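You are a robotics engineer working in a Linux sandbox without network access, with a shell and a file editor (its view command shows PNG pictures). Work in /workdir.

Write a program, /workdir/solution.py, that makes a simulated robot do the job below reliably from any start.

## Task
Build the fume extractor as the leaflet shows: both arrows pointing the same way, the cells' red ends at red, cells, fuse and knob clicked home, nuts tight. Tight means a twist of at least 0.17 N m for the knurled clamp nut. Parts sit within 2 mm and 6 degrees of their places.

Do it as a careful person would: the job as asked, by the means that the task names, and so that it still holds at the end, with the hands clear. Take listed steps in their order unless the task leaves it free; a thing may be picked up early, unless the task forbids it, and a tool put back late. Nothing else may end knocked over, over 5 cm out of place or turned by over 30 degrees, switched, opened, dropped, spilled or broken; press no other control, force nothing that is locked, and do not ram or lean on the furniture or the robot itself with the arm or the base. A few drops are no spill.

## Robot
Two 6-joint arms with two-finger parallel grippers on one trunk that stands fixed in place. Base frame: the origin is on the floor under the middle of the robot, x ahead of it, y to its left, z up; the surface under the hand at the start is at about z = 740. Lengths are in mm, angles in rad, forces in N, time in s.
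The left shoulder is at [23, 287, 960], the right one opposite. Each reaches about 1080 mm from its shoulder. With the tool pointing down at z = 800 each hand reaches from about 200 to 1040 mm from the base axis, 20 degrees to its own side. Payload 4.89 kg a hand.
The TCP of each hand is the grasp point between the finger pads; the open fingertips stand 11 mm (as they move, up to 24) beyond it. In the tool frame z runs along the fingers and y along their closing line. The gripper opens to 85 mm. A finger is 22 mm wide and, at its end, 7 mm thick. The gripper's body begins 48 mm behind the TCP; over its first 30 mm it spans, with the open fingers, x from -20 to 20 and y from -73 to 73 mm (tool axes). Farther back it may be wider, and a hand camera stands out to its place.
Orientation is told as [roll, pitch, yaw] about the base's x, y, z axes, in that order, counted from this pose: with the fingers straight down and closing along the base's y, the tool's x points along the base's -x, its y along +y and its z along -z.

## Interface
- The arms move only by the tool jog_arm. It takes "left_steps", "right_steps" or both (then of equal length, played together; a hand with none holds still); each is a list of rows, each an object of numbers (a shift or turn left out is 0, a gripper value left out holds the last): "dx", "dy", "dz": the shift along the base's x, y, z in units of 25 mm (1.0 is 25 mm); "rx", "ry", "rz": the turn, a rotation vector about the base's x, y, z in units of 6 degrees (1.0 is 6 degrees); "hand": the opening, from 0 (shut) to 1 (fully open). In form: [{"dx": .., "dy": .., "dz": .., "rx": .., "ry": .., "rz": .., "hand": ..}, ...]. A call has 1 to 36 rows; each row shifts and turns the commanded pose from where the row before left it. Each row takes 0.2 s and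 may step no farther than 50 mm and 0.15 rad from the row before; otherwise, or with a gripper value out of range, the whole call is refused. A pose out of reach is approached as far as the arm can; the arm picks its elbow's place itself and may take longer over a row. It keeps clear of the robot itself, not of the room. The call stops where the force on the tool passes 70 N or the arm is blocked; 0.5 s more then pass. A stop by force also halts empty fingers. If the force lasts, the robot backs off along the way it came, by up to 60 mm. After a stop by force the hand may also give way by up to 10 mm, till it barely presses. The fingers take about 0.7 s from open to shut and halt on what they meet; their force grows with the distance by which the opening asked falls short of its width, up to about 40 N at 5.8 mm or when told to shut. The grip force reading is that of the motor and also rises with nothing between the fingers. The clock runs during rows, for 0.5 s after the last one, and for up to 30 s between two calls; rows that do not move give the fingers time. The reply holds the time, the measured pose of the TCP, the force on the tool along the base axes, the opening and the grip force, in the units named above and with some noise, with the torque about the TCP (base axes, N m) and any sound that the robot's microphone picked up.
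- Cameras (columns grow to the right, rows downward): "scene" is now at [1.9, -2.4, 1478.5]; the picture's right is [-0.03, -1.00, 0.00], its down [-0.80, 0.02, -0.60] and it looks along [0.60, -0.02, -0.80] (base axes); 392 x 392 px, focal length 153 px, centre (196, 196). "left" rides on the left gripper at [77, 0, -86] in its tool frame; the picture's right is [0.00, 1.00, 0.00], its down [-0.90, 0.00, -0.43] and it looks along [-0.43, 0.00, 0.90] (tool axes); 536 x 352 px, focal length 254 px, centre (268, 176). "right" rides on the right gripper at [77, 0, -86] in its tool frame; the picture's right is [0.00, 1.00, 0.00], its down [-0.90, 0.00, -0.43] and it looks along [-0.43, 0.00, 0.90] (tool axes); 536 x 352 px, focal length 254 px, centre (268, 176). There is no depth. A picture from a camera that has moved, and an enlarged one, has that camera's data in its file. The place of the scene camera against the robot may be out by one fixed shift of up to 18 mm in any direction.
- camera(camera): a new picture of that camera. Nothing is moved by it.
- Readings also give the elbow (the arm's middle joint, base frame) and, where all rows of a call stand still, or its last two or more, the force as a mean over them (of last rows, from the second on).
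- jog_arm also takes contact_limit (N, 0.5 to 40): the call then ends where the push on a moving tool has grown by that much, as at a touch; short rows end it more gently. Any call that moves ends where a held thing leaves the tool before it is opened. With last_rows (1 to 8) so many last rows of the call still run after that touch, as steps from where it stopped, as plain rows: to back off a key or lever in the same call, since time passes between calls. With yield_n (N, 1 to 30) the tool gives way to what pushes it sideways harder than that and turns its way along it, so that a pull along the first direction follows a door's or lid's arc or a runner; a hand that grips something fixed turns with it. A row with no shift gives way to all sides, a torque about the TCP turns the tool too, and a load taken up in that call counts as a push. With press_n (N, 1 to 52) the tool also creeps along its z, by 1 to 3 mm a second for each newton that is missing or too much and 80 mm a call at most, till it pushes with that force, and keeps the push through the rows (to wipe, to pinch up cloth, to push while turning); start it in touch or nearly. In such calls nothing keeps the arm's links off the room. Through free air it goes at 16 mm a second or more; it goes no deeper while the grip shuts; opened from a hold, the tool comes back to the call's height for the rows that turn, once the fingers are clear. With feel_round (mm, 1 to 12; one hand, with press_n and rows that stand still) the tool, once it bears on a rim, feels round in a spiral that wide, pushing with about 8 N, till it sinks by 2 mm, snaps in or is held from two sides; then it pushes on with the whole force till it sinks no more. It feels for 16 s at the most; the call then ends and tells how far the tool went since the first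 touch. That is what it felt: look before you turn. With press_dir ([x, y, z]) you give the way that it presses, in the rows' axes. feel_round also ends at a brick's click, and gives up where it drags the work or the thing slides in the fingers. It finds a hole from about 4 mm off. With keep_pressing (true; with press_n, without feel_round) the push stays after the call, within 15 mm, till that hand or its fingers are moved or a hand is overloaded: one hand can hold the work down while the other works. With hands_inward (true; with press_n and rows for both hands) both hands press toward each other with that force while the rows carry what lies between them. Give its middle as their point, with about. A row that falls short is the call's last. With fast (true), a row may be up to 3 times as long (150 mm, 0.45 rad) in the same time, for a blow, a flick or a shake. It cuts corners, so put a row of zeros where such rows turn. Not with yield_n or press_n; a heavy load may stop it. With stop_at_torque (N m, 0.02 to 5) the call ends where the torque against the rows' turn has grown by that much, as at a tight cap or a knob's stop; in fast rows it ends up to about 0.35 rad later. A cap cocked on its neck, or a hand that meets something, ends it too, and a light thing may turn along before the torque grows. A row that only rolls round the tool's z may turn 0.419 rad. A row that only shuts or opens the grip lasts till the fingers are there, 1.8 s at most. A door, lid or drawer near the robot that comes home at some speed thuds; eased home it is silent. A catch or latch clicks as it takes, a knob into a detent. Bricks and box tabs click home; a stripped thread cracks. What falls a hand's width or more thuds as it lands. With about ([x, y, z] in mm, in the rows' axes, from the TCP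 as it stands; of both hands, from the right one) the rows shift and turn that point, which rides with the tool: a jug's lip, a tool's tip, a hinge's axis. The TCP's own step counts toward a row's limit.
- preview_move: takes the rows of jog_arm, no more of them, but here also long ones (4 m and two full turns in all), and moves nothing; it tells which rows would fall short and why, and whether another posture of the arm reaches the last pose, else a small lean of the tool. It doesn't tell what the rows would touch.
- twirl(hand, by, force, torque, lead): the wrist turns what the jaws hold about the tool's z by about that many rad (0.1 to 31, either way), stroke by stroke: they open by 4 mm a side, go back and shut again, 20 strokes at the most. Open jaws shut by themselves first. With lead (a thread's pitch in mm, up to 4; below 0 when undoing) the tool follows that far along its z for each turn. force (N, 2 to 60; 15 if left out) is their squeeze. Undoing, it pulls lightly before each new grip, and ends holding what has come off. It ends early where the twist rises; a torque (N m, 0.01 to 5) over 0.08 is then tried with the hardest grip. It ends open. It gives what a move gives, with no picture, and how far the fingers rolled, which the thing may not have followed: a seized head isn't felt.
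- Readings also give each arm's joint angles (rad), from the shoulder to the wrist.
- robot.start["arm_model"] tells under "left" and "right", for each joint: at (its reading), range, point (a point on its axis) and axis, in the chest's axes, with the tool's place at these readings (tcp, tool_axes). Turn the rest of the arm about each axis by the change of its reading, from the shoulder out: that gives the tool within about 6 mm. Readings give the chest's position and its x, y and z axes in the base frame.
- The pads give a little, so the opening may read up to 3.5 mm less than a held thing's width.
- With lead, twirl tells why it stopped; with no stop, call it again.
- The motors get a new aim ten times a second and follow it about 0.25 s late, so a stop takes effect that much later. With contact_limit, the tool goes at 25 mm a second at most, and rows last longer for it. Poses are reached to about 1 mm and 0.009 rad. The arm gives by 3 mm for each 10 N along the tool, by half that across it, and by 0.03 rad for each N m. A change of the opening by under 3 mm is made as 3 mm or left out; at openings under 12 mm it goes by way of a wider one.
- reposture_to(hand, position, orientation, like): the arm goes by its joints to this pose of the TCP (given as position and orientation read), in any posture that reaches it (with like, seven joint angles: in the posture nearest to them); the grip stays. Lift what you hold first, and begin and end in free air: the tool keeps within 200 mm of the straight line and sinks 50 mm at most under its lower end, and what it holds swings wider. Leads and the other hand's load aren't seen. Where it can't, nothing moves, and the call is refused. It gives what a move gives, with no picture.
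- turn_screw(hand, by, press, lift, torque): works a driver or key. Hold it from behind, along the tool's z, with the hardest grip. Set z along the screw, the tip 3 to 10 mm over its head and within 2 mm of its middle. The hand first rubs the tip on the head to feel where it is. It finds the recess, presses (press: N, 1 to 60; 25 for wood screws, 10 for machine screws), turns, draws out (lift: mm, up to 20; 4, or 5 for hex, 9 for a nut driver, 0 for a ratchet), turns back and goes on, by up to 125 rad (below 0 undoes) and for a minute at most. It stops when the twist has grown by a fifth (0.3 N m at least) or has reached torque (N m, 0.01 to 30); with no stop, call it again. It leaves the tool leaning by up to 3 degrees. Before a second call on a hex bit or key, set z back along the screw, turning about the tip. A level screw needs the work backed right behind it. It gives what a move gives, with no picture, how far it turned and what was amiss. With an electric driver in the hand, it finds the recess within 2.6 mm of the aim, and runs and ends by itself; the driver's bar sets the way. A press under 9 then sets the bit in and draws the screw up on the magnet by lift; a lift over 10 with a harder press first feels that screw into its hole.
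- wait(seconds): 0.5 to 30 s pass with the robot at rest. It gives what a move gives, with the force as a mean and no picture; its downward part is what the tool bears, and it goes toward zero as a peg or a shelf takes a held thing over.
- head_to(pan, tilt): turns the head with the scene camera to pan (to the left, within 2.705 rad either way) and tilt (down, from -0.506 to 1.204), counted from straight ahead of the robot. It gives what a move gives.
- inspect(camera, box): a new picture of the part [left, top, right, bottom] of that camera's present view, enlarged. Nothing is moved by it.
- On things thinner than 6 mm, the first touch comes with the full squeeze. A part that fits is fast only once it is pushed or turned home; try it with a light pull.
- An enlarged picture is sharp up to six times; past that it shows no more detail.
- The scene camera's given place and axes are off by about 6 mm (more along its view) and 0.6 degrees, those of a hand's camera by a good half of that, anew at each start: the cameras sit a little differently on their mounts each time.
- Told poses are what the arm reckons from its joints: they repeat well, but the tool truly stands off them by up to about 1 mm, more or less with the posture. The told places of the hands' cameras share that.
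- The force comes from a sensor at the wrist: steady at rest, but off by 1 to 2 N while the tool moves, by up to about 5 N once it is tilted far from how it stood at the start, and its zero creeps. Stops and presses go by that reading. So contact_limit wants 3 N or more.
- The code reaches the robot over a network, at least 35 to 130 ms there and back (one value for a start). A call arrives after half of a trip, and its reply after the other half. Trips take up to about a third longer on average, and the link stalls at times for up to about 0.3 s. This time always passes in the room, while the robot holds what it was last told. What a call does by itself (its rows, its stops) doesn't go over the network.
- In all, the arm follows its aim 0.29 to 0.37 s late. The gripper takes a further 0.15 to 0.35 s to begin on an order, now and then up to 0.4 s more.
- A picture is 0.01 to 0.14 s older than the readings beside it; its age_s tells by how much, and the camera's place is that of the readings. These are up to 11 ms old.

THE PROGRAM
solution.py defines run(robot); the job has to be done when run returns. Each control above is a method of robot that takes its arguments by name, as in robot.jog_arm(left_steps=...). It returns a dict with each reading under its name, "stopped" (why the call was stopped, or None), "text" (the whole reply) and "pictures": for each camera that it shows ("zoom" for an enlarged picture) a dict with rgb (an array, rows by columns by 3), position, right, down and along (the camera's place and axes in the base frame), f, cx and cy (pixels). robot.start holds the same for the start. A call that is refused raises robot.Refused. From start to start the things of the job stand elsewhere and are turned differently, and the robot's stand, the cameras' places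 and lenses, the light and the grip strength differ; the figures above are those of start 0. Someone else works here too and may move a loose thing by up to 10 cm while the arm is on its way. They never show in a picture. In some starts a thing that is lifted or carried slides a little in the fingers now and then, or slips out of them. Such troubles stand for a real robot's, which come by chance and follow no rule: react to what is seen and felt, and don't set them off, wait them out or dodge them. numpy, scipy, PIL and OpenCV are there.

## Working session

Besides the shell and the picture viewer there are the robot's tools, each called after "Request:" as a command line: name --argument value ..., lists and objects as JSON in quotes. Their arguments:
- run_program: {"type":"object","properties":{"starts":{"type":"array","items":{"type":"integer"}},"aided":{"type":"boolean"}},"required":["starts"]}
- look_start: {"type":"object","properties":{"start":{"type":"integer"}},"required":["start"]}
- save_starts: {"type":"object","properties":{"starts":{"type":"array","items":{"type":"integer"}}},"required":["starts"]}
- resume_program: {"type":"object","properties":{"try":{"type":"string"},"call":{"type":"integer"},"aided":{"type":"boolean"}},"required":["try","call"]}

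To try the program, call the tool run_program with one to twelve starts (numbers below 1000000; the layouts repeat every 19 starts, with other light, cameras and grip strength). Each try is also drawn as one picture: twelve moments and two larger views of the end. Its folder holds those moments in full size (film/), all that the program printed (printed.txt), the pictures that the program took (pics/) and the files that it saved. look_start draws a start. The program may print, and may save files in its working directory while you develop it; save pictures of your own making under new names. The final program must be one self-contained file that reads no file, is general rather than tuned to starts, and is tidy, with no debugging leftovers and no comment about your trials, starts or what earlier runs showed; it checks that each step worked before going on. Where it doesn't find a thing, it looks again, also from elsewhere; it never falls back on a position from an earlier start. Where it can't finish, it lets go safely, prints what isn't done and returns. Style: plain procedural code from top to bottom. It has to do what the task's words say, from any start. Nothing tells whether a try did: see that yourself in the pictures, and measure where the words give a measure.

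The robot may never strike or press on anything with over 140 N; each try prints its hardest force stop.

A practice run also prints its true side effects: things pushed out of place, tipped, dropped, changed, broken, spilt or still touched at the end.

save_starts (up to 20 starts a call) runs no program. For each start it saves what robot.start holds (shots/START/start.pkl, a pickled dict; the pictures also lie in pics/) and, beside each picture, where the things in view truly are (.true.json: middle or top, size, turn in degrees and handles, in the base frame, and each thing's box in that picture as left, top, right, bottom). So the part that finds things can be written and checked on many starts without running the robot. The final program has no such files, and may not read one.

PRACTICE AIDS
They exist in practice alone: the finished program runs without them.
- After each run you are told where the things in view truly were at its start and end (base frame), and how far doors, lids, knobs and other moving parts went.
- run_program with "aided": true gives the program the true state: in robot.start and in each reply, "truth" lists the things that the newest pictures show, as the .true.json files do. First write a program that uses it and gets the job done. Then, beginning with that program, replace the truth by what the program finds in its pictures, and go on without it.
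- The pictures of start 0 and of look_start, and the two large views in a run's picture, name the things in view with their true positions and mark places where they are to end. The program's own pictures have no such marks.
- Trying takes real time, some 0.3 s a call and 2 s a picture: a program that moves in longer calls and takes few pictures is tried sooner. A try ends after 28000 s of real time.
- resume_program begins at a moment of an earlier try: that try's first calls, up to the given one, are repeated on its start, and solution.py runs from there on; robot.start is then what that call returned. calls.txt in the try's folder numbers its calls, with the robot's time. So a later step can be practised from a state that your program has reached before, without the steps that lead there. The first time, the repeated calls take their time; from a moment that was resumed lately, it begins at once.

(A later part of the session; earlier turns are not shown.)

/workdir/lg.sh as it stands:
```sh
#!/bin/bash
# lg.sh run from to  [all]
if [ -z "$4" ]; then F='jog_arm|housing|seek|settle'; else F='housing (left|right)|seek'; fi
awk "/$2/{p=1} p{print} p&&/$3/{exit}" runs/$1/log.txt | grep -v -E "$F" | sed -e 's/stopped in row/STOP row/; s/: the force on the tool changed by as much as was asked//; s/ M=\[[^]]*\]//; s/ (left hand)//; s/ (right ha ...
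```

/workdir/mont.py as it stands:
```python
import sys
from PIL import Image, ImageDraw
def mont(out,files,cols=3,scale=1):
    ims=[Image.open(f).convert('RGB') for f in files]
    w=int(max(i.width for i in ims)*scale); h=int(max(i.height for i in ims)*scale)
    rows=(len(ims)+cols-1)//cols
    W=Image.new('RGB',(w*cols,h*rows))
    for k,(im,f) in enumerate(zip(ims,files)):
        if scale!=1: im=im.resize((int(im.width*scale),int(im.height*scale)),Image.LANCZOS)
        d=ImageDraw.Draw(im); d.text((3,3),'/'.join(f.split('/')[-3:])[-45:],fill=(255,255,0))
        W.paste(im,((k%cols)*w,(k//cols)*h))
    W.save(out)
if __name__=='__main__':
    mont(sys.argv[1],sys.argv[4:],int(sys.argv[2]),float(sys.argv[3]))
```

```bash
cd /workdir; r=runs/018_start41; sed -n '/c496\]/,/c505\]/p' $r/log.txt | grep -E 'jog_arm|hold' | cut -c1-220; sed -n '/c505\]/,/c612\]/p' $r/log.txt | grep -E 'seek wire' | awk '{print $2,$7,$15,$16,$17,$18}' | tr '\n' ';' | cut -c1-2500; python3 mont.py /tmp/m.jpg 2 0.55 $r/o235_* $r/o253_* $r/o299_* $r/o349_*; ls $r/pics | grep -v json | grep -v zoom | sort -n | awk -F_ '$1>560 && $1<720' | tr '\n' ' '
```

```text
[ 840.1 c496]    jog_arm 4  l p=[-68.9 135.   52.3] o=[ -0.2 -50.2  13. ] F=[-2.7, -1.8, 3.4] M=[0.11, 0.14, 0.2] w=60.0 g=24.8 
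[ 842.0 c497]    jog_arm 4  l p=[-68.6 134.9 157.2] o=[ -0.2 -50.2  13.1] F=[-1.7, -0.9, 3.6] M=[0.0, 0.24, 0.13] w=60.0 g=24.6 
[ 846.1 c498]    jog_arm 17  l p=[ 31.9  79.  157.3] o=[ 0.  40.  90.6] F=[0.0, 0.4, 4.3] M=[0.39, 0.03, -0.14] w=60.0 g=24.0 
[ 847.5 c499]    jog_arm 3  l p=[ 31.8  78.9 143.2] o=[ 0.  40.  90.1] F=[0.5, 0.6, 5.2] M=[0.45, 0.08, -0.18] w=60.0 g=24.7 
[ 847.5 c502] hold True change in tool [ 0.25  0.91  0.25  0.21 -0.14  0.6 ]
[ 850.1 c503]    jog_arm 2  l p=[ 33.2  79.2 135. ] o=[ 1.2 40.3 91.3] F=[0.0, 0.3, 5.1] M=[0.46, 0.01, -0.14] w=49.2 g=0.1 stopped in row 2 (left hand): the held thing left the tool
[ 851.3 c504]    jog_arm 1  l p=[ 32.9  79.3 161. ] o=[ 1.2 40.3 91.3] F=[0.3, 0.6, 4.8] M=[0.39, 0.04, -0.18] w=0.0 g=17.7 
[ 854.8 c505]    jog_arm 13  l p=[-62.8 158.6 161.4] o=[ 1.  40.1  0.8] F=[0.6, 1.2, 1.9] M=[-0.12, -0.06, 0.09] w=0.0 g=18.0 
872.0 w at [ 52.7 -93.07;872.0 w at [-113.58 -223.06 21.83];872.0 w at [-174.54 -71.89 4.49];872.0 w at [-112.5 -149.61 26.56];890.0 w at [-84.19 154.43 32.48];890.0 w at [-81.29 144.59 31.12];890.0 w at [-123.32 200.6 25.94];890.0 w at [-134.82 139.71 38.93];890.0 w at [-183.37 -44.44 20.62];890.0 w at [-124.52 -132.79 21.1;890.0 w at [-120.39 -200.17 26.54];910.5 w at [-74.26 166.65 29.46];910.5 w at [-79.85 159.4 30.;910.5 w at [ 65.89 159.82;910.5 w at [-141.43 181.25 29.;910.5 w at [-43.92 164.93 31.25];910.5 w at [-43.92 167.54 31.84];910.5 w at [-15.01 156.56 33.55];910.5 w at [-103.39 161.11 19.5;931.4 w at [-74.01 -35.9 34.3;931.4 w at [ 74.51 102.46;931.4 w at [-133.51 137.04 36.6;931.4 w at [-119.38 -215.95 28.43];931.4 w at [-183.24 -91.82 16.51];952.6 w at [-85.95 163.76 28.78];952.6 w at [-85.77 160.86 28.42];952.6 w at [-79.19 20.47 35.64];952.6 w at [-128.46 216.22 24.84];952.6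 w at [-30.15 -78.3 56.86];952.6 w at [-72.41 281.13 18.65];952.6 w at [-136.12 152.11 28.27];970.4 w at [-76.22 154.28 29.76];970.4 w at [-75.5 144.69 28.89];970.4 w at [ 65.88 159.88;970.4 w at [-68.38 -41.69 45.54];970.4 w at [-10.02 -78.27 54.73];970.4 w at [-4.51 99.17 27.64];970.4 w at [53.89 46.68 87.48];970.4 w at [-124.04 140.52 29.45];992.2 w at [-70.05 156.27 28.36];992.2 w at [-75.09 155.35 29.03];992.2 w at [ 66.02 160.37;992.2 w at [-62.55 -34.27 58.82];992.2 w at [ 41.29 63.33;992.2 w at [-124.22 169.16 27.6;992.2 w at [-120.06 149.3 34.81];992.2 w at [ 19.36 149.27;c587] 0.33 [-72.55 169.84 30.18] up;c588] 0.34 [-72.34 166.54 31.46] up;c589] 0.30 [ 66.09 160.16 30.;c590] 0.09 [-43.62 -25.96 52.95] up;c591] 0.30 [-74.96 50.32 35.96] up;c592] 0.29 [45.08 79.84 87.83] up;c596] 0.14 [-69.29 -34.44 54.98] up;c597] 0.32 [ -0.32 -94.52 27.23];c598] 0.24 [ 51.49 -94.65 31.1;c601] 0.19 [-93.92 4.37 27.77] up;c602] 0.24 [-124.27 207.53 14.98] up;c603] 0.45 [-43.95 -80.17 39.16] up;
565_right.png 579_right.png 590_left.png 602_right.png 610_left.png 620_left.png 630_left.png 640_left.png 650_right.png 655_right.png 
```

View /tmp/m.jpg

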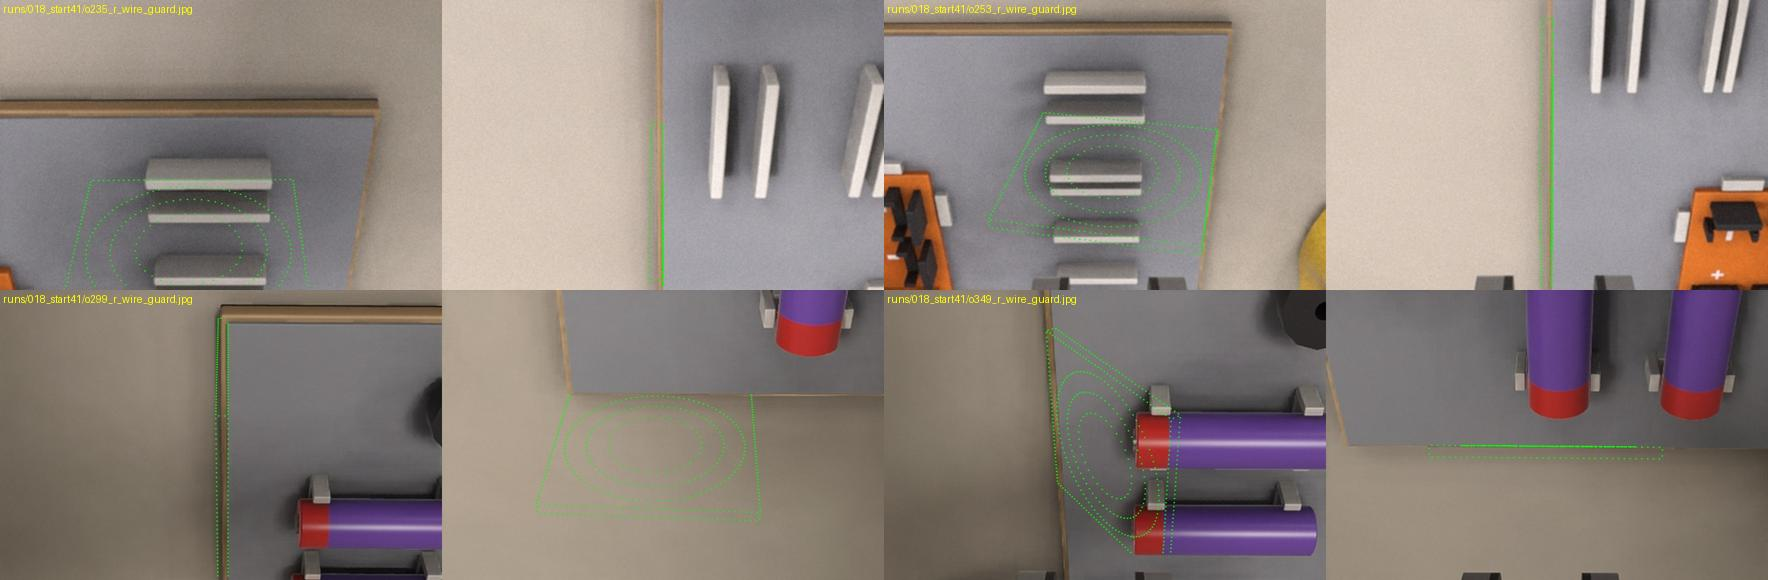

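```bash
cd /workdir; cat st.py; r=runs/018_start41/pics; python3 mont.py /tmp/m.jpg 3 1 $r/579_right.png $r/590_left.png $r/610_left.png $r/620_left.png $r/630_left.png $r/640_left.png; cat $r/590_left.json
```

```text
exec(open("/workdir/plans.py").read().rsplit("if __"+"name__",1)[0])
def state(run,n):
    d=pickle.load(open(f'/workdir/runs/{run}/state{n}.pkl','rb')); vars(S).update(d['S']); S.robot=SimpleNamespace(start=d['start']); MOUNT.update(d['MOUNT'])
    S.parts=[SimpleNamespace(**{**p,'kind':KINDS[p['kind']]}) for p in d['parts']]
{"position": [707.7, 237.9, 1121.9], "right": [0.9418, 0.3364, 0.0027], "down": [0.3235, -0.9077, 0.2673], "along": [0.0924, -0.2508, -0.9636], "f": 253.6, "cx": 268.0, "cy": 176.0, "age_s": 0.125}
```

View /tmp/m.jpg

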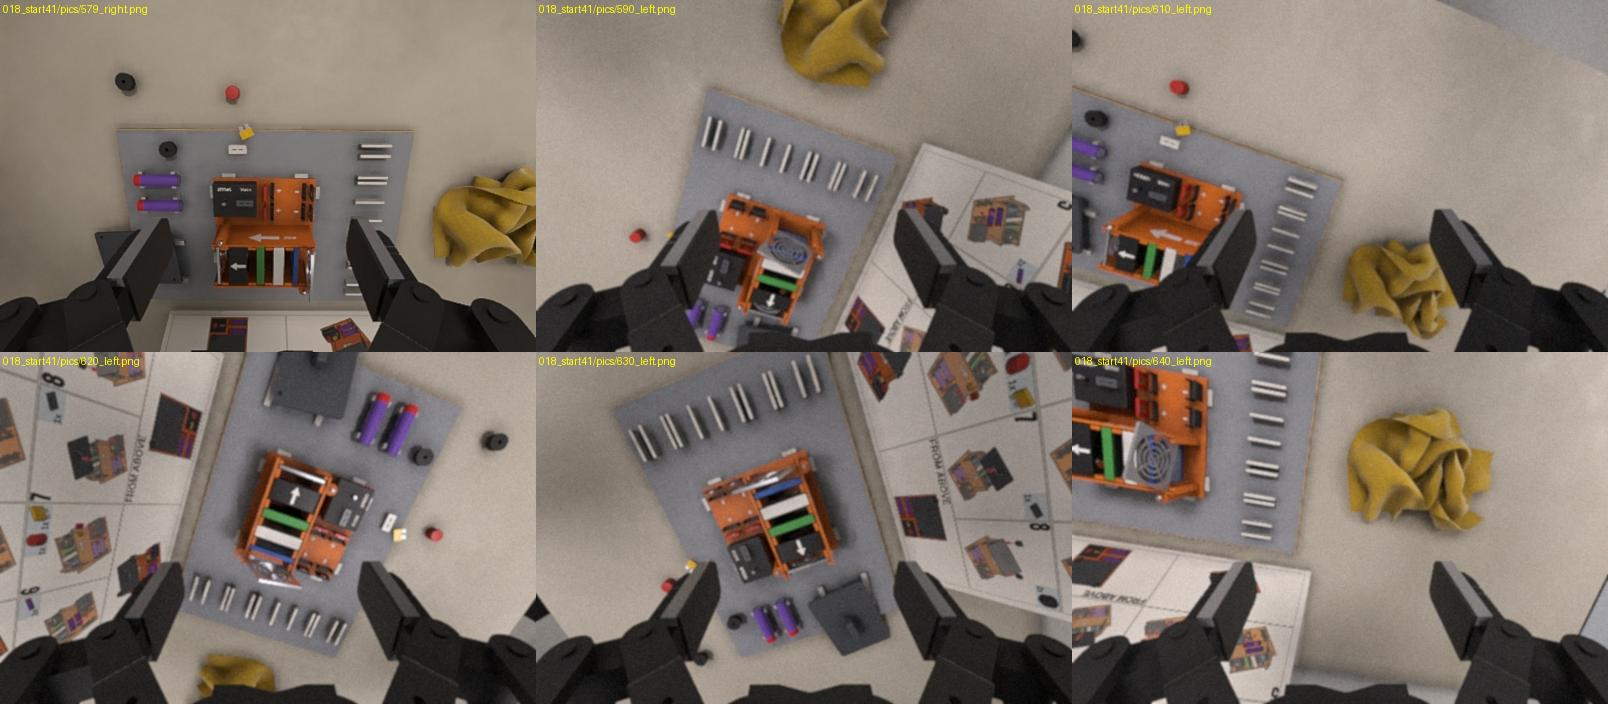

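```bash
cd /workdir; r=runs/018_start45; grep -E '======= done' $r/log.txt | cut -c1-90; W=150 ./lg.sh 018_start45 '======= knob' '======= done knob' | grep -v -E '>> (study|survey|put_down|take|put_in)|<< (survey|put_down)' | awk '/recognise/{l=$0; next} l{print l; l=""} {print}' | head -52; python3 - <<'E'
import pstats
p=pstats.Stats('/workdir/runs/018_start47/prof.out'); 
rows=sorted(p.stats.items(),key=lambda kv:-kv[1][3])[:32]
print(' | '.join(f"{k[2][:18]} n{v[0]} {v[3]:.0f}s" for k,v in rows))
E
```

```text
[ 157.7 c106] ======= done fan True [ 0.14 -0.05  0.17]
[ 231.6 c161] ======= done dust filter True [ 0.38 -0.03  0.84]
[ 288.0 c194] ======= done pleated filter True [ 0.94 -0.02  2.3 ]
[ 989.7 c615] ======= done carbon filter False []
[1274.0 c805] ======= done outlet guard True [ 0.46 -0.2   0.47]
[1658.6 c1025] ======= done inlet guard False []
[2553.3 c1525] ======= done inner cell False []
[3864.1 c2282] ======= done outer cell False []
[4528.5 c2632] ======= done fuse False []
[5364.9 c3167] ======= done knob False []
[6252.1 c3745] ======= done cover False []
[7179.4 c4272] ======= done near nut False []
[8137.1 c4822] ======= done far nut False []
[4528.5 c2632] ======= knob
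[4538.2 c2637] recognise knob 2 w 0.81 sup 0.83 col 0.98 n 392 at [-136.91  -82.73    8.18] up [-0.02 -0.    1.  ] 1.7s o891_r_knob.jpg
[4538.2 c2637] << study True
[4538.2 c2637] plan knob 0.8s cost 9.4 left hold 0/10 take 2.0 short 0 wide 32
[4552.8 c2644] << take True
[4558.2 c2647] DROPPED knob
[4558.2 c2647] << put_in False
[4606.0 c2680] recognise knob 2 w 0.84 sup 0.89 col 0.94 n 296 at [-109.58  -98.74    8.71] up [-0.03 -0.01 -1.  ] 1.6s o909_r_knob.jpg
[4606.0 c2680] << study True
[4606.0 c2680] plan knob 1.2s None
[4606.0 c2680] >> rearrange knob
[4606.0 c2680] plan knob 1.2s None
[4606.0 c2680] plan knob 1.4s cost 30.3 left hold 9/10 take 11.9 short 0 wide 32
[4623.8 c2687] << take True
[4637.8 c2694] << rearrange True
[4657.5 c2703] recognise knob 2 w 0.78 sup 0.81 col 0.97 n 340 at [-294.84  151.84    0.87] up [0.99 0.14 0.03] 1.7s o916_r_knob.jpg
[4657.5 c2703] << study True
[4657.5 c2703] plan knob 0.4s cost 30.0 left hold 4/10 take 7.7 short 0 wide 32
[4673.9 c2710] << take True
[4680.3 c2716] hold True change in tool [ 2.38  0.05 -3.7   0.01  2.06  0.  ]
[4680.3 c2716] >> line_up 
[4684.0 c2721] hold True change in tool [-1.31  0.06  2.64  0.06 -1.88 -0.07]
[4687.3 c2726] hold True change in tool [ 0.04 -0.   -0.03  0.    0.01 -0.  ]
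[4690.8 c2731] hold True change in tool [ 0.02  0.   -0.03  0.    0.   -0.  ]
[4694.3 c2736] hold True change in tool [ 0.01  0.   -0.02  0.    0.04 -0.  ]
[4694.3 c2736] << line_up True
[4694.3 c2736] >> sink 
[4696.9 c2737] << sink 10.644275567321614
[4698.1 c2738] >> line_up 
[4700.8 c2743] hold True change in tool [ 0.    0.01 -0.04  0.01  0.05 -0.01]
[4700.8 c2743] << line_up True
[4700.8 c2743] >> sink 
[4703.4 c2744] << sink 10.813294640519814
[4720.8 c2745] >> press 
[4722.9 c2746] << press False
[4722.9 c2746] >> sink 
[4724.5 c2747] << sink 10.71715704528561
[4725.7 c2748] >> line_up 
[4728.2 c2753] hold True change in tool [-0.32  0.01 -0.03 -0.    0.82 -0.  ]
[4731.6 c2758] hold True change in tool [-0.06  0.01 -0.01  0.    0.23 -0.  ]
[4735.1 c2763] hold True change in tool [-0.02  0.01 -0.03  0.01  0.09 -0.01]
[4738.7 c2768] hold True change in tool [ 0.01  0.01 -0.02  0.01  0.05 -0.01]
[4738.7 c2768] << line_up True
[4738.7 c2768] >> sink 
[4741.4 c2769] << sink 10.528751505215581
[4749.2 c2770] >> press 
[4751.3 c2771] << press False
[4751.3 c2771] >> sink 
[4752.8 c2772] << sink 1.1898827252168758
[4755.3 c2774] << put_in True
[4763.4 c2779] recognise knob 2 w 0.81 sup 0.81 col 0.99 n 392 at [-49.79 -60.16  35.34] up [-0.02  0.01  1.  ] 1.8s o940_r_knob.jpg
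[4763.4 c2779] << study True
build_in n13 2322s | build_in n13 2322s | g n78 2255s | call n803 1766s | call n807 1766s | call n807 1765s | call n807 1765s | _answer n807 1763s | nap n7986 1758s | <built-in method s n7986 1758s | bring n17 1264s | put_in n16 998s | put_in n16 998s | move n386 890s | <built-in method b n118304 889s | <genexpr> n772 888s | fly n152 545s | travel n135 541s | study n33 530s | screw_down n2 516s | recognise n173 421s | survey n5 419s | recognise n173 419s | match n17560 407s | seek n62 343s | look_at n35 310s | picture n369 289s | unhidden n58988 261s | hidden n963985 241s | take n17 238s | line_up n12 212s | <built-in method b n101919 176s
```

```bash
cd /workdir; r=runs/018_start45; sed -n '/c2779\]/,/c2830\]/p' $r/log.txt | grep -v -E 'settle|seek|recognise' | sed -e 's/ M=\[[^]]*\]//' | cut -c1-150 | sed -n '1,60p' | grep -E 'jog_arm|<<|housing' | tail -32; grep -B1 '<< take True' runs/018_start{39,43,46,47}/log.txt -h -B2 | grep jog_arm | sed -e 's/.*F=\[//; s/\].*//' | awk -F, 'NR%2==1{z=$3} NR%2==0{printf "%.1f ", $3-z}'
```

```text
[4796.7 c2795]    jog_arm 13 {'contact_limit': 4} l p=[-49.1 -60.8  65. ] o=[  0.1  -0.1 -44.9] F=[0.4, -0.9, 0.3] w=0.0 g=34.3 stopped in row 9 (left
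[4798.8 c2796]    jog_arm 7 {'press_n': 16, 'press_dir': [0, 0, -1]} l p=[-48.9 -61.1  64.7] o=[  0.1  -0.2 -44.9] F=[-3.6, 1.7, 16.9] w=0.0 g=35.5 
[4801.0 c2797]    jog_arm 7 {'press_n': 26, 'press_dir': [0, 0, -1]} l p=[-48.6 -61.4  64.6] o=[  0.2  -0.2 -44.9] F=[-5.4, 2.8, 25.5] w=0.0 g=34.8 
[4803.1 c2798]    jog_arm 7 {'press_n': 36, 'press_dir': [0, 0, -1]} l p=[-48.6 -61.4  64.5] o=[  0.3  -0.5 -44.9] F=[-5.4, 2.7, 37.2] w=0.0 g=35.1 
[4805.3 c2799]    jog_arm 7 {'press_n': 2, 'press_dir': [0, 0, -1]} l p=[-49.  -61.4  64.9] o=[  0.2  -0.2 -44.9] F=[1.9, -0.1, 2.6] w=0.0 g=35.4 
[4805.3 c2799] << press False
[4806.4 c2800]    jog_arm 2  l p=[-49.3 -61.3  77.7] o=[  0.1  -0.2 -44.9] F=[0.3, -1.0, -0.9] w=0.0 g=33.2 
[4806.4 c2800] << fasten None
[4807.7 c2801]    jog_arm 1  l p=[-49.4 -61.3  92.7] o=[  0.1  -0.2 -44.9] F=[0.1, -0.5, -0.9] w=0.0 g=33.5 
[4810.1 c2802]    jog_arm 8  l p=[-53.3 -60.1 106.2] o=[ -0.3 -14.8  -0.1] F=[-0.4, -1.7, -0.4] w=0.0 g=33.3 
[4813.9 c2804]    jog_arm 14  l p=[-48.6 -55.7 105.7] o=[  0.2 -15.1 -90. ] F=[0.6, -1.4, -1.1] w=0.0 g=33.4 
[4813.9 c2805] << study True
[4813.9 c2806] housing left 0.27 [-0.02  0.   -0.    0.   -0.   -0.01]
[4818.8 c2807]    jog_arm 6  l p=[-49.7 -60.6 105.9] o=[  0.2   0.  -45. ] F=[0.3, -0.6, -0.2] w=0.0 g=33.4 
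[4821.3 c2808]    jog_arm 9 {'contact_limit': 10} l p=[-48.8 -60.5  71.1] o=[  0.1   0.1 -45.1] F=[0.2, -0.8, 0.2] w=0.0 g=34.0 
[4824.1 c2809]    jog_arm 13 {'contact_limit': 4} l p=[-48.7 -60.6  64.9] o=[  0.2   0.1 -45.1] F=[0.4, -0.9, 0.9] w=0.0 g=34.7 stopped in row 11 (lef
[4826.2 c2810]    jog_arm 7 {'press_n': 16, 'press_dir': [0, 0, -1]} l p=[-48.6 -60.7  64.6] o=[  0.2   0.  -45.1] F=[-3.4, 1.7, 17.2] w=0.0 g=34.5 
[4828.3 c2811]    jog_arm 7 {'press_n': 26, 'press_dir': [0, 0, -1]} l p=[-48.3 -61.   64.5] o=[  0.2   0.  -45.1] F=[-5.7, 2.4, 25.4] w=0.0 g=35.4 
[4830.5 c2812]    jog_arm 7 {'press_n': 36, 'press_dir': [0, 0, -1]} l p=[-47.9 -61.4  64.5] o=[  0.3  -0.1 -45.1] F=[-7.6, 3.7, 35.9] w=0.0 g=35.4 
[4832.6 c2813]    jog_arm 7 {'press_n': 2, 'press_dir': [0, 0, -1]} l p=[-48.5 -61.   64.8] o=[  0.2   0.1 -45.1] F=[0.2, -0.8, 2.9] w=0.0 g=34.8 
[4832.6 c2813] << press False
[4833.8 c2814]    jog_arm 2  l p=[-48.6 -60.7  77.9] o=[  0.2   0.1 -45.1] F=[0.3, -1.0, -0.5] w=0.0 g=33.3 
[4833.8 c2814] << fasten None
[4835.1 c2815]    jog_arm 1  l p=[-48.8 -60.9  92.8] o=[  0.2   0.  -45.1] F=[0.3, -1.0, -0.7] w=0.0 g=33.7 
[4837.7 c2816]    jog_arm 9  l p=[-53.5 -60.9 105.8] o=[ -0.4 -14.8  -0.1] F=[-0.3, -1.4, -0.3] w=0.0 g=33.5 
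[4841.5 c2818]    jog_arm 14  l p=[-49.2 -55.5 105.8] o=[  0.1 -15.2 -89.8] F=[0.9, -1.2, -1.0] w=0.0 g=33.7 
[4841.5 c2819] << study True
[4841.5 c2820] housing left 0.29 [-0.03 -0.01 -0.    0.   -0.   -0.01]
[4847.4 c2821]    jog_arm 5  l p=[-48.6 -61.8 109.4] o=[  0.1  -0.3 -54.1] F=[0.5, -0.7, -0.3] w=32.0 g=0.0 
[4850.1 c2822]    jog_arm 10 {'contact_limit': 10} l p=[-48.6 -61.9  74.1] o=[  0.    0.2 -54.1] F=[0.2, -0.9, -0.1] w=32.0 g=0.0 
[4851.2 c2824]    jog_arm 1  l p=[-48.7 -60.6  67.8] o=[ -0.1   0.2 -54.1] F=[0.8, -0.9, -0.2] w=32.0 g=0.1 
[4853.4 c2825]    jog_arm 7 {'contact_limit': 6} l p=[-48.5 -61.5  53.7] o=[ -0.1   0.2 -53.6] F=[0.2, -0.6, 0.0] w=32.0 g=0.0 
-0.6 -0.6 -0.9 -1.0 -0.5 -0.3 -0.6 -0.6 -1.1 -0.9 -1.2 -0.7 -0.8 -1.5 -1.2 -0.7 -1.0 -0.7 -0.8 -0.7 -0.4 -1.1 -0.4 -0.8 -3.7 -0.3 -0.8 -0.3 -0.1 -1.1 -0.4 -0.1 -1.1 -1.0 -0.9 -0.1 -1.4 -0.8 -2.1 -1.3 -2.3 -1.9 -0.5 -1.3 -0.8 -0.7 -0.9 -1.3 -1.3 0.0 -1.4 -1.2 -1.0 -0.6 -1.1 -0.9 -1.4 -1.1 -1.1 -0.5 -1.0 -0.9 -0.3 -0.9 -0.9 -1.8 -1.2 -0.7 -0.1 -0.9 -1.8 -1.4 -1.0 -2.0 
```

```bash
cd /workdir; for r in runs/018_start{39,41,43,45,46,47} runs/017_start{38,52}; do echo -n "$r "; grep -E '\] housing (left|right)' $r/log.txt | tail -n +11 | python3 -c "
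import sys,re,numpy as np
rows=[(float(re.search(r'\[ *([\d.]+) c',l).group(1)),float(re.search(r'(left|right) ([\d.]+)',l).group(2)),[float(x) for x in re.findall(r'-?[\d.]+',l[l.rindex('['):])]) for l in sys.stdin]
a=np.array([[t,s,np.abs(d[:3]).max()] for t,s,d in rows]); w=a[a[:,2]<0.7]
print(len(w),'pct',np.percentile(w[:,1],[0,2,10,50,90]).round(2), 'low:',[(int(t),s) for t,s,_ in w if s<0.42][:14])
"; done; sed -n '/c1025\]/,/c1100\]/p' runs/018_start45/log.txt | grep 'housing' | head -5; grep -n -E 'shove|housing left' runs/018_start45/log.txt | awk -F'[][]' '{split($2,a," "); if (a[1]>1200 && a[1]<1750) print}' | cut -c1-100 | head -30
```

```text
runs/018_start39 65 pct [0.48 0.56 0.61 0.71 0.78] low: []
runs/018_start41 87 pct [0.3  0.37 0.42 0.62 0.68] low: [(2769, np.float64(0.35)), (2773, np.float64(0.38)), (2777, np.float64(0.3)), (2781, np.float64(0.41)), (2785, np.float64(0.39)), (2791, np.float64(0.41)), (2799, np.float64(0.38)), (2940, np.float64(0.4)), (3152, np.float64(0.39))]
runs/018_start43 73 pct [0.43 0.43 0.53 0.69 0.77] low: []
runs/018_start45 186 pct [0.03 0.03 0.06 0.44 0.67] low: [(1828, np.float64(0.41)), (1965, np.float64(0.38)), (1969, np.float64(0.4)), (1975, np.float64(0.38)), (1979, np.float64(0.33)), (1982, np.float64(0.34)), (2010, np.float64(0.36)), (2017, np.float64(0.38)), (2021, np.float64(0.38)), (2659, np.float64(0.39)), (2690, np.float64(0.3)), (2815, np.float64(0.41)), (2828, np.float64(0.38)), (2939, np.float64(0.37))]
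runs/018_start46 90 pct [0.51 0.56 0.62 0.69 0.76] low: []
runs/018_start47 70 pct [0.52 0.57 0.62 0.72 0.75] low: []
runs/017_start38 74 pct [0.51 0.53 0.58 0.7  0.73] low: []
runs/017_start52 103 pct [0.47 0.53 0.61 0.68 0.79] low: []
[1703.5 c1041] housing right 0.64 [-0.14 -0.05 -0.04  0.   -0.   -0.03]
[1703.5 c1043] housing left 0.62 [-0.68 -0.08  1.31 -0.06 -0.13 -0.02]
[1707.3 c1046] housing right 0.55 [-0.14 -0.08 -0.04  0.   -0.   -0.01]
[1707.3 c1048] housing left 0.63 [-0.67 -0.01  1.28 -0.04 -0.13 -0.05]
[1713.5 c1053] housing right 0.61 [-0.14 -0.   -0.06  0.   -0.   -0.02]
831:[1214.1 c750] housing left 0.65 [ 0.25 -0.08 -0.    0.    0.01 -0.05]
839:[1217.8 c755] housing left 0.64 [ 0.23 -0.03 -0.    0.    0.   -0.03]
846:[1221.2 c760] housing left 0.65 [ 0.06 -0.01  0.01 -0.   -0.   -0.03]
860:[1232.6 c768] housing left 0.66 [ 0.12 -0.09  0.01  0.    0.   -0.04]
875:[1246.1 c777] housing left 0.61 [ 0.17 -0.21 -0.01  0.01  0.01 -0.07]
882:[1249.4 c782] housing left 0.63 [ 0.1  -0.02  0.01  0.    0.   -0.07]
889:[1253.1 c787] housing left 0.63 [ 0.16 -0.17 -0.01  0.01  0.   -0.06]
896:[1256.5 c792] housing left 0.62 [ 0.16 -0.14 -0.01  0.01  0.01 -0.07]
918:[1274.0 c805] housing left 0.62 [ 0.09 -0.08  0.03  0.    0.   -0.01]
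934:[1286.1 c809] >> shove wire guard
939:[1302.4 c813] << shove True
960:[1322.8 c822] >> shove wire guard
965:[1338.9 c826] << shove True
986:[1359.0 c835] >> shove wire guard
987:[1359.0 c835] << shove False
1052:[1439.8 c886] >> shove wire guard
1053:[1439.8 c886] << shove False
1096:[1483.7 c915] >> shove wire guard
1097:[1483.7 c915] << shove False
1139:[1527.0 c943] >> shove wire guard
1140:[1527.0 c943] << shove False
1181:[1570.2 c970] >> shove wire guard
1182:[1570.2 c970] << shove False
1224:[1616.3 c998] >> shove wire guard
1225:[1616.3 c998] << shove False
1266:[1658.6 c1025] >> shove wire guard
1267:[1658.6 c1025] << shove False
1294:[1703.5 c1043] housing left 0.62 [-0.68 -0.08  1.31 -0.06 -0.13 -0.02]
1302:[1707.3 c1048] housing left 0.63 [-0.67 -0.01  1.28 -0.04 -0.13 -0.05]
1315:[1713.5 c1055] housing left 0.63 [-0.7  -0.06  1.32 -0.04 -0.13 -0.04]
```

```bash
cd /workdir; W=150 ./lg.sh 018_start45 '======= inlet guard' 'c886\]' | grep -v -E '>> (study|survey|put_down|take|put_in)|<< (survey|put_down)' | awk '/recognise/{l=$0; next} l{print l; l=""} {print}' | grep -v 'None$' | head -24; W=150 ./lg.sh 018_start45 '======= outlet guard' '======= done' | grep -E 'recogn|DROP|<<' | awk '/recognise/{l=$0; next} l{print l; l=""} {print}' | head -12; cat plans.py scatter.py | head -70
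```

```text
[1274.0 c805] ======= inlet guard
[1286.1 c809] recognise wire guard 2 w 0.81 sup 0.84 col 0.97 n 817 at [-47.9   24.17  17.88] up [-0.    0.93  0.37] 6.2s o283_r_wire_guard.jpg
[1286.1 c809] << study True
[1286.1 c809] >> rearrange wire guard
[1286.1 c809] >> shove wire guard
[1302.4 c813] << shove True
[1302.4 c813] << rearrange True
[1322.8 c822] recognise wire guard 2 w 0.79 sup 0.85 col 0.94 n 782 at [-43.18  25.04  17.46] up [-0.    0.93  0.36] 5.8s o289_r_wire_guard.jpg
[1322.8 c822] << study True
[1322.8 c822] >> rearrange wire guard
[1322.8 c822] >> shove wire guard
[1338.9 c826] << shove True
[1338.9 c826] << rearrange True
[1359.0 c835] recognise wire guard 2 w 0.74 sup 0.83 col 0.89 n 784 at [-38.27  26.48  17.1 ] up [-0.    0.93  0.36] 5.5s o295_r_wire_guard.jpg
[1359.0 c835] << study True
[1359.0 c835] >> rearrange wire guard
[1359.0 c835] >> shove wire guard
[1359.0 c835] << shove False
[1359.0 c835] << rearrange False
[1000.8 c620] recognise wire guard 2 w 0.81 sup 0.81 col 1.00 n 721 at [-80.73 159.91  30.97] up [ 0. -0.  1.] 7.6s o201_r_wire_guard.jpg
[1000.8 c620] << study True
[1016.8 c627] << take True
[1023.1 c630] DROPPED wire guard
[1023.1 c630] << put_in False
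[1025.9 c632] << put_down None
[1103.6 c688] << survey None
[1117.3 c692] recognise wire guard 2 w 0.83 sup 0.86 col 0.96 n 789 at [-47.45  22.51  17.75] up [-0.    0.92  0.38] 4.6s o234_r_wire_guard.jpg
[1117.3 c692] << study True
[1117.3 c692] << shove False
[1117.3 c692] << rearrange False
[1180.9 c735] << survey None
"""offline: follow the planner from surveyed poses"""
exec(open('/workdir/bench.py').read().split("if __name__")[0])
def first_plan(part,job):
    holds = [way for way in job.kind.holds if job.kind is not NUT or coaxial(way.G)]
    kind=job.kind; T=levelled(kind,part.T)
    p=best_plan(part,variants(kind,T),variants(kind,S.housing@job.seat),job.shorts,holds)
    if p: return 'direct',p,None
    for spare, up in itertools.product((False, True), kind.ups):
        poses, holds = ([T], spare_holds(kind, T)) if spare else (variants(kind, T), kind.holds)
        p = best_plan(part, poses, resting_poses(part, up), range(3), holds)
        if p: return ('spare' if spare else 'over'),p,up
    return 'NONE',None,None
def follow(part,job):
    out=[]
    for _ in range(5):
        t=time.time(); how,p,up=first_plan(part,job)
        out.append(how+(f'({p.hand[0]},{p.cost:.0f},{time.time()-t:.0f}s)' if p else ''))
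        if how=='NONE':
            t=time.time(); a,b=best_shove(part,'right')
            if a is not None: part.T=frame((b-a)[:3,3])@part.T; out[-1]=f'shove{(b-a)[:2,3].round().tolist()}({time.time()-t:.0f}s)'; continue
        if how in('direct','NONE'): break
        near=part.T[:3,3]; part.T=None; room=obstacles()
        for u in job.kind.ups:
            r=best_reach(room,p.hand,resting_poses(part,u),p.way,range(0,12,2))
            if r.cost<np.inf: break
        part.T=r.P; out[-1]+=f'→{np.round(carry(inv(S.board)@r.P,job.kind.middle)[:2]).astype(int).tolist()}{np.round(r.P[2,:3],1).tolist()}'
    return out
def surveyed(k):
    f=f'/tmp/surv{k}.pkl'; setup(k); B.all=[]; B.k=k
    if not os.path.exists(f):
        survey(FAN); pickle.dump(([p.T for p in S.parts],S.cloth),open(f,'wb'))
    Ts,S.cloth=pickle.load(open(f,'rb'))
    for p,T in zip(S.parts,Ts): p.T=T
if __name__=='__main__':
  for k in sys.argv[1:]:
    surveyed(k); print('==',k,int(k)%19)
    for job in STEPS:
        part=next(p for p in loose_parts() if p.kind is job.kind)
        at=carry(inv(S.board)@part.T,job.kind.middle); up=part.T[2,:3]
        o=follow(part,job)
        if len(o)>1 or 'NONE' in o[0] or float(o[0].split(',')[1])>30: print(f'  {job.name:15s}',np.round(at).astype(int),np.round(up,1),' '.join(o),flush=True)
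        part.T=S.housing@job.seat; part.built=True
exec(open('/workdir/st.py').read())
rng=np.random.default_rng(int(sys.argv[1])); n=int(sys.argv[2])
def drop(kind,part):
    room=obstacles(part)[0]
    while True:
        p=carry(S.board,(rng.uniform(-260,140),rng.uniform(-270,270),0)); p[2]=room[map_cell(p)]
        if p[2]>S.board[2,3]+1: continue
        up=kind.ups[rng.integers(len(kind.ups))]
        rest=turn(Z,rng.uniform(0,360))@upright(up)@frame(-kind.middle); T=frame(p-Z*carry(rest,kind.model.hull)[:,2].min())@rest
        pts=carry(T,kind.crust)
        if (pts[:,2]+0.2>room[map_cell(pts)]).all() and clearance(obstacles(part)[:], shift(z=0)[:3,3]+pts+Z*3)<3.0+1e9: 
            near=cv2.distanceTransform((room<p[2]+2).astype(np.uint8),cv2.DIST_L2,3)[map_cell(pts)].min()
            if near<15: return T,near
for name in sys.argv[3:]:
  kind=KINDS[name]; res=[]
  for i in range(n):
    k=rng.choice([19,20,22,23,24,25,30,32,33,37]); surveyed(k)
    job=next(j for j in STEPS if j.kind is kind)
    for j in STEPS:
        if j is job: break
        p=next(p for p in loose_parts() if p.kind is j.kind); p.T=S.housing@j.seat; p.built=True
    part=next(p for p in loose_parts() if p.kind is kind); part.T,near=drop(kind,part)
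    at=carry(inv(S.board)@part.T,kind.middle); up=part.T[2,:3]; o=follow(part,job); ok=o[-1].startswith('direct'); res.append(len(o) if ok else 0)
    if not ok or len(o)>3: print(name,k,np.round(at).astype(int),np.round(up,1),round(float(near)),' '.join(o),flush=True)
  print(name,np.bincount(res),flush=True)
```

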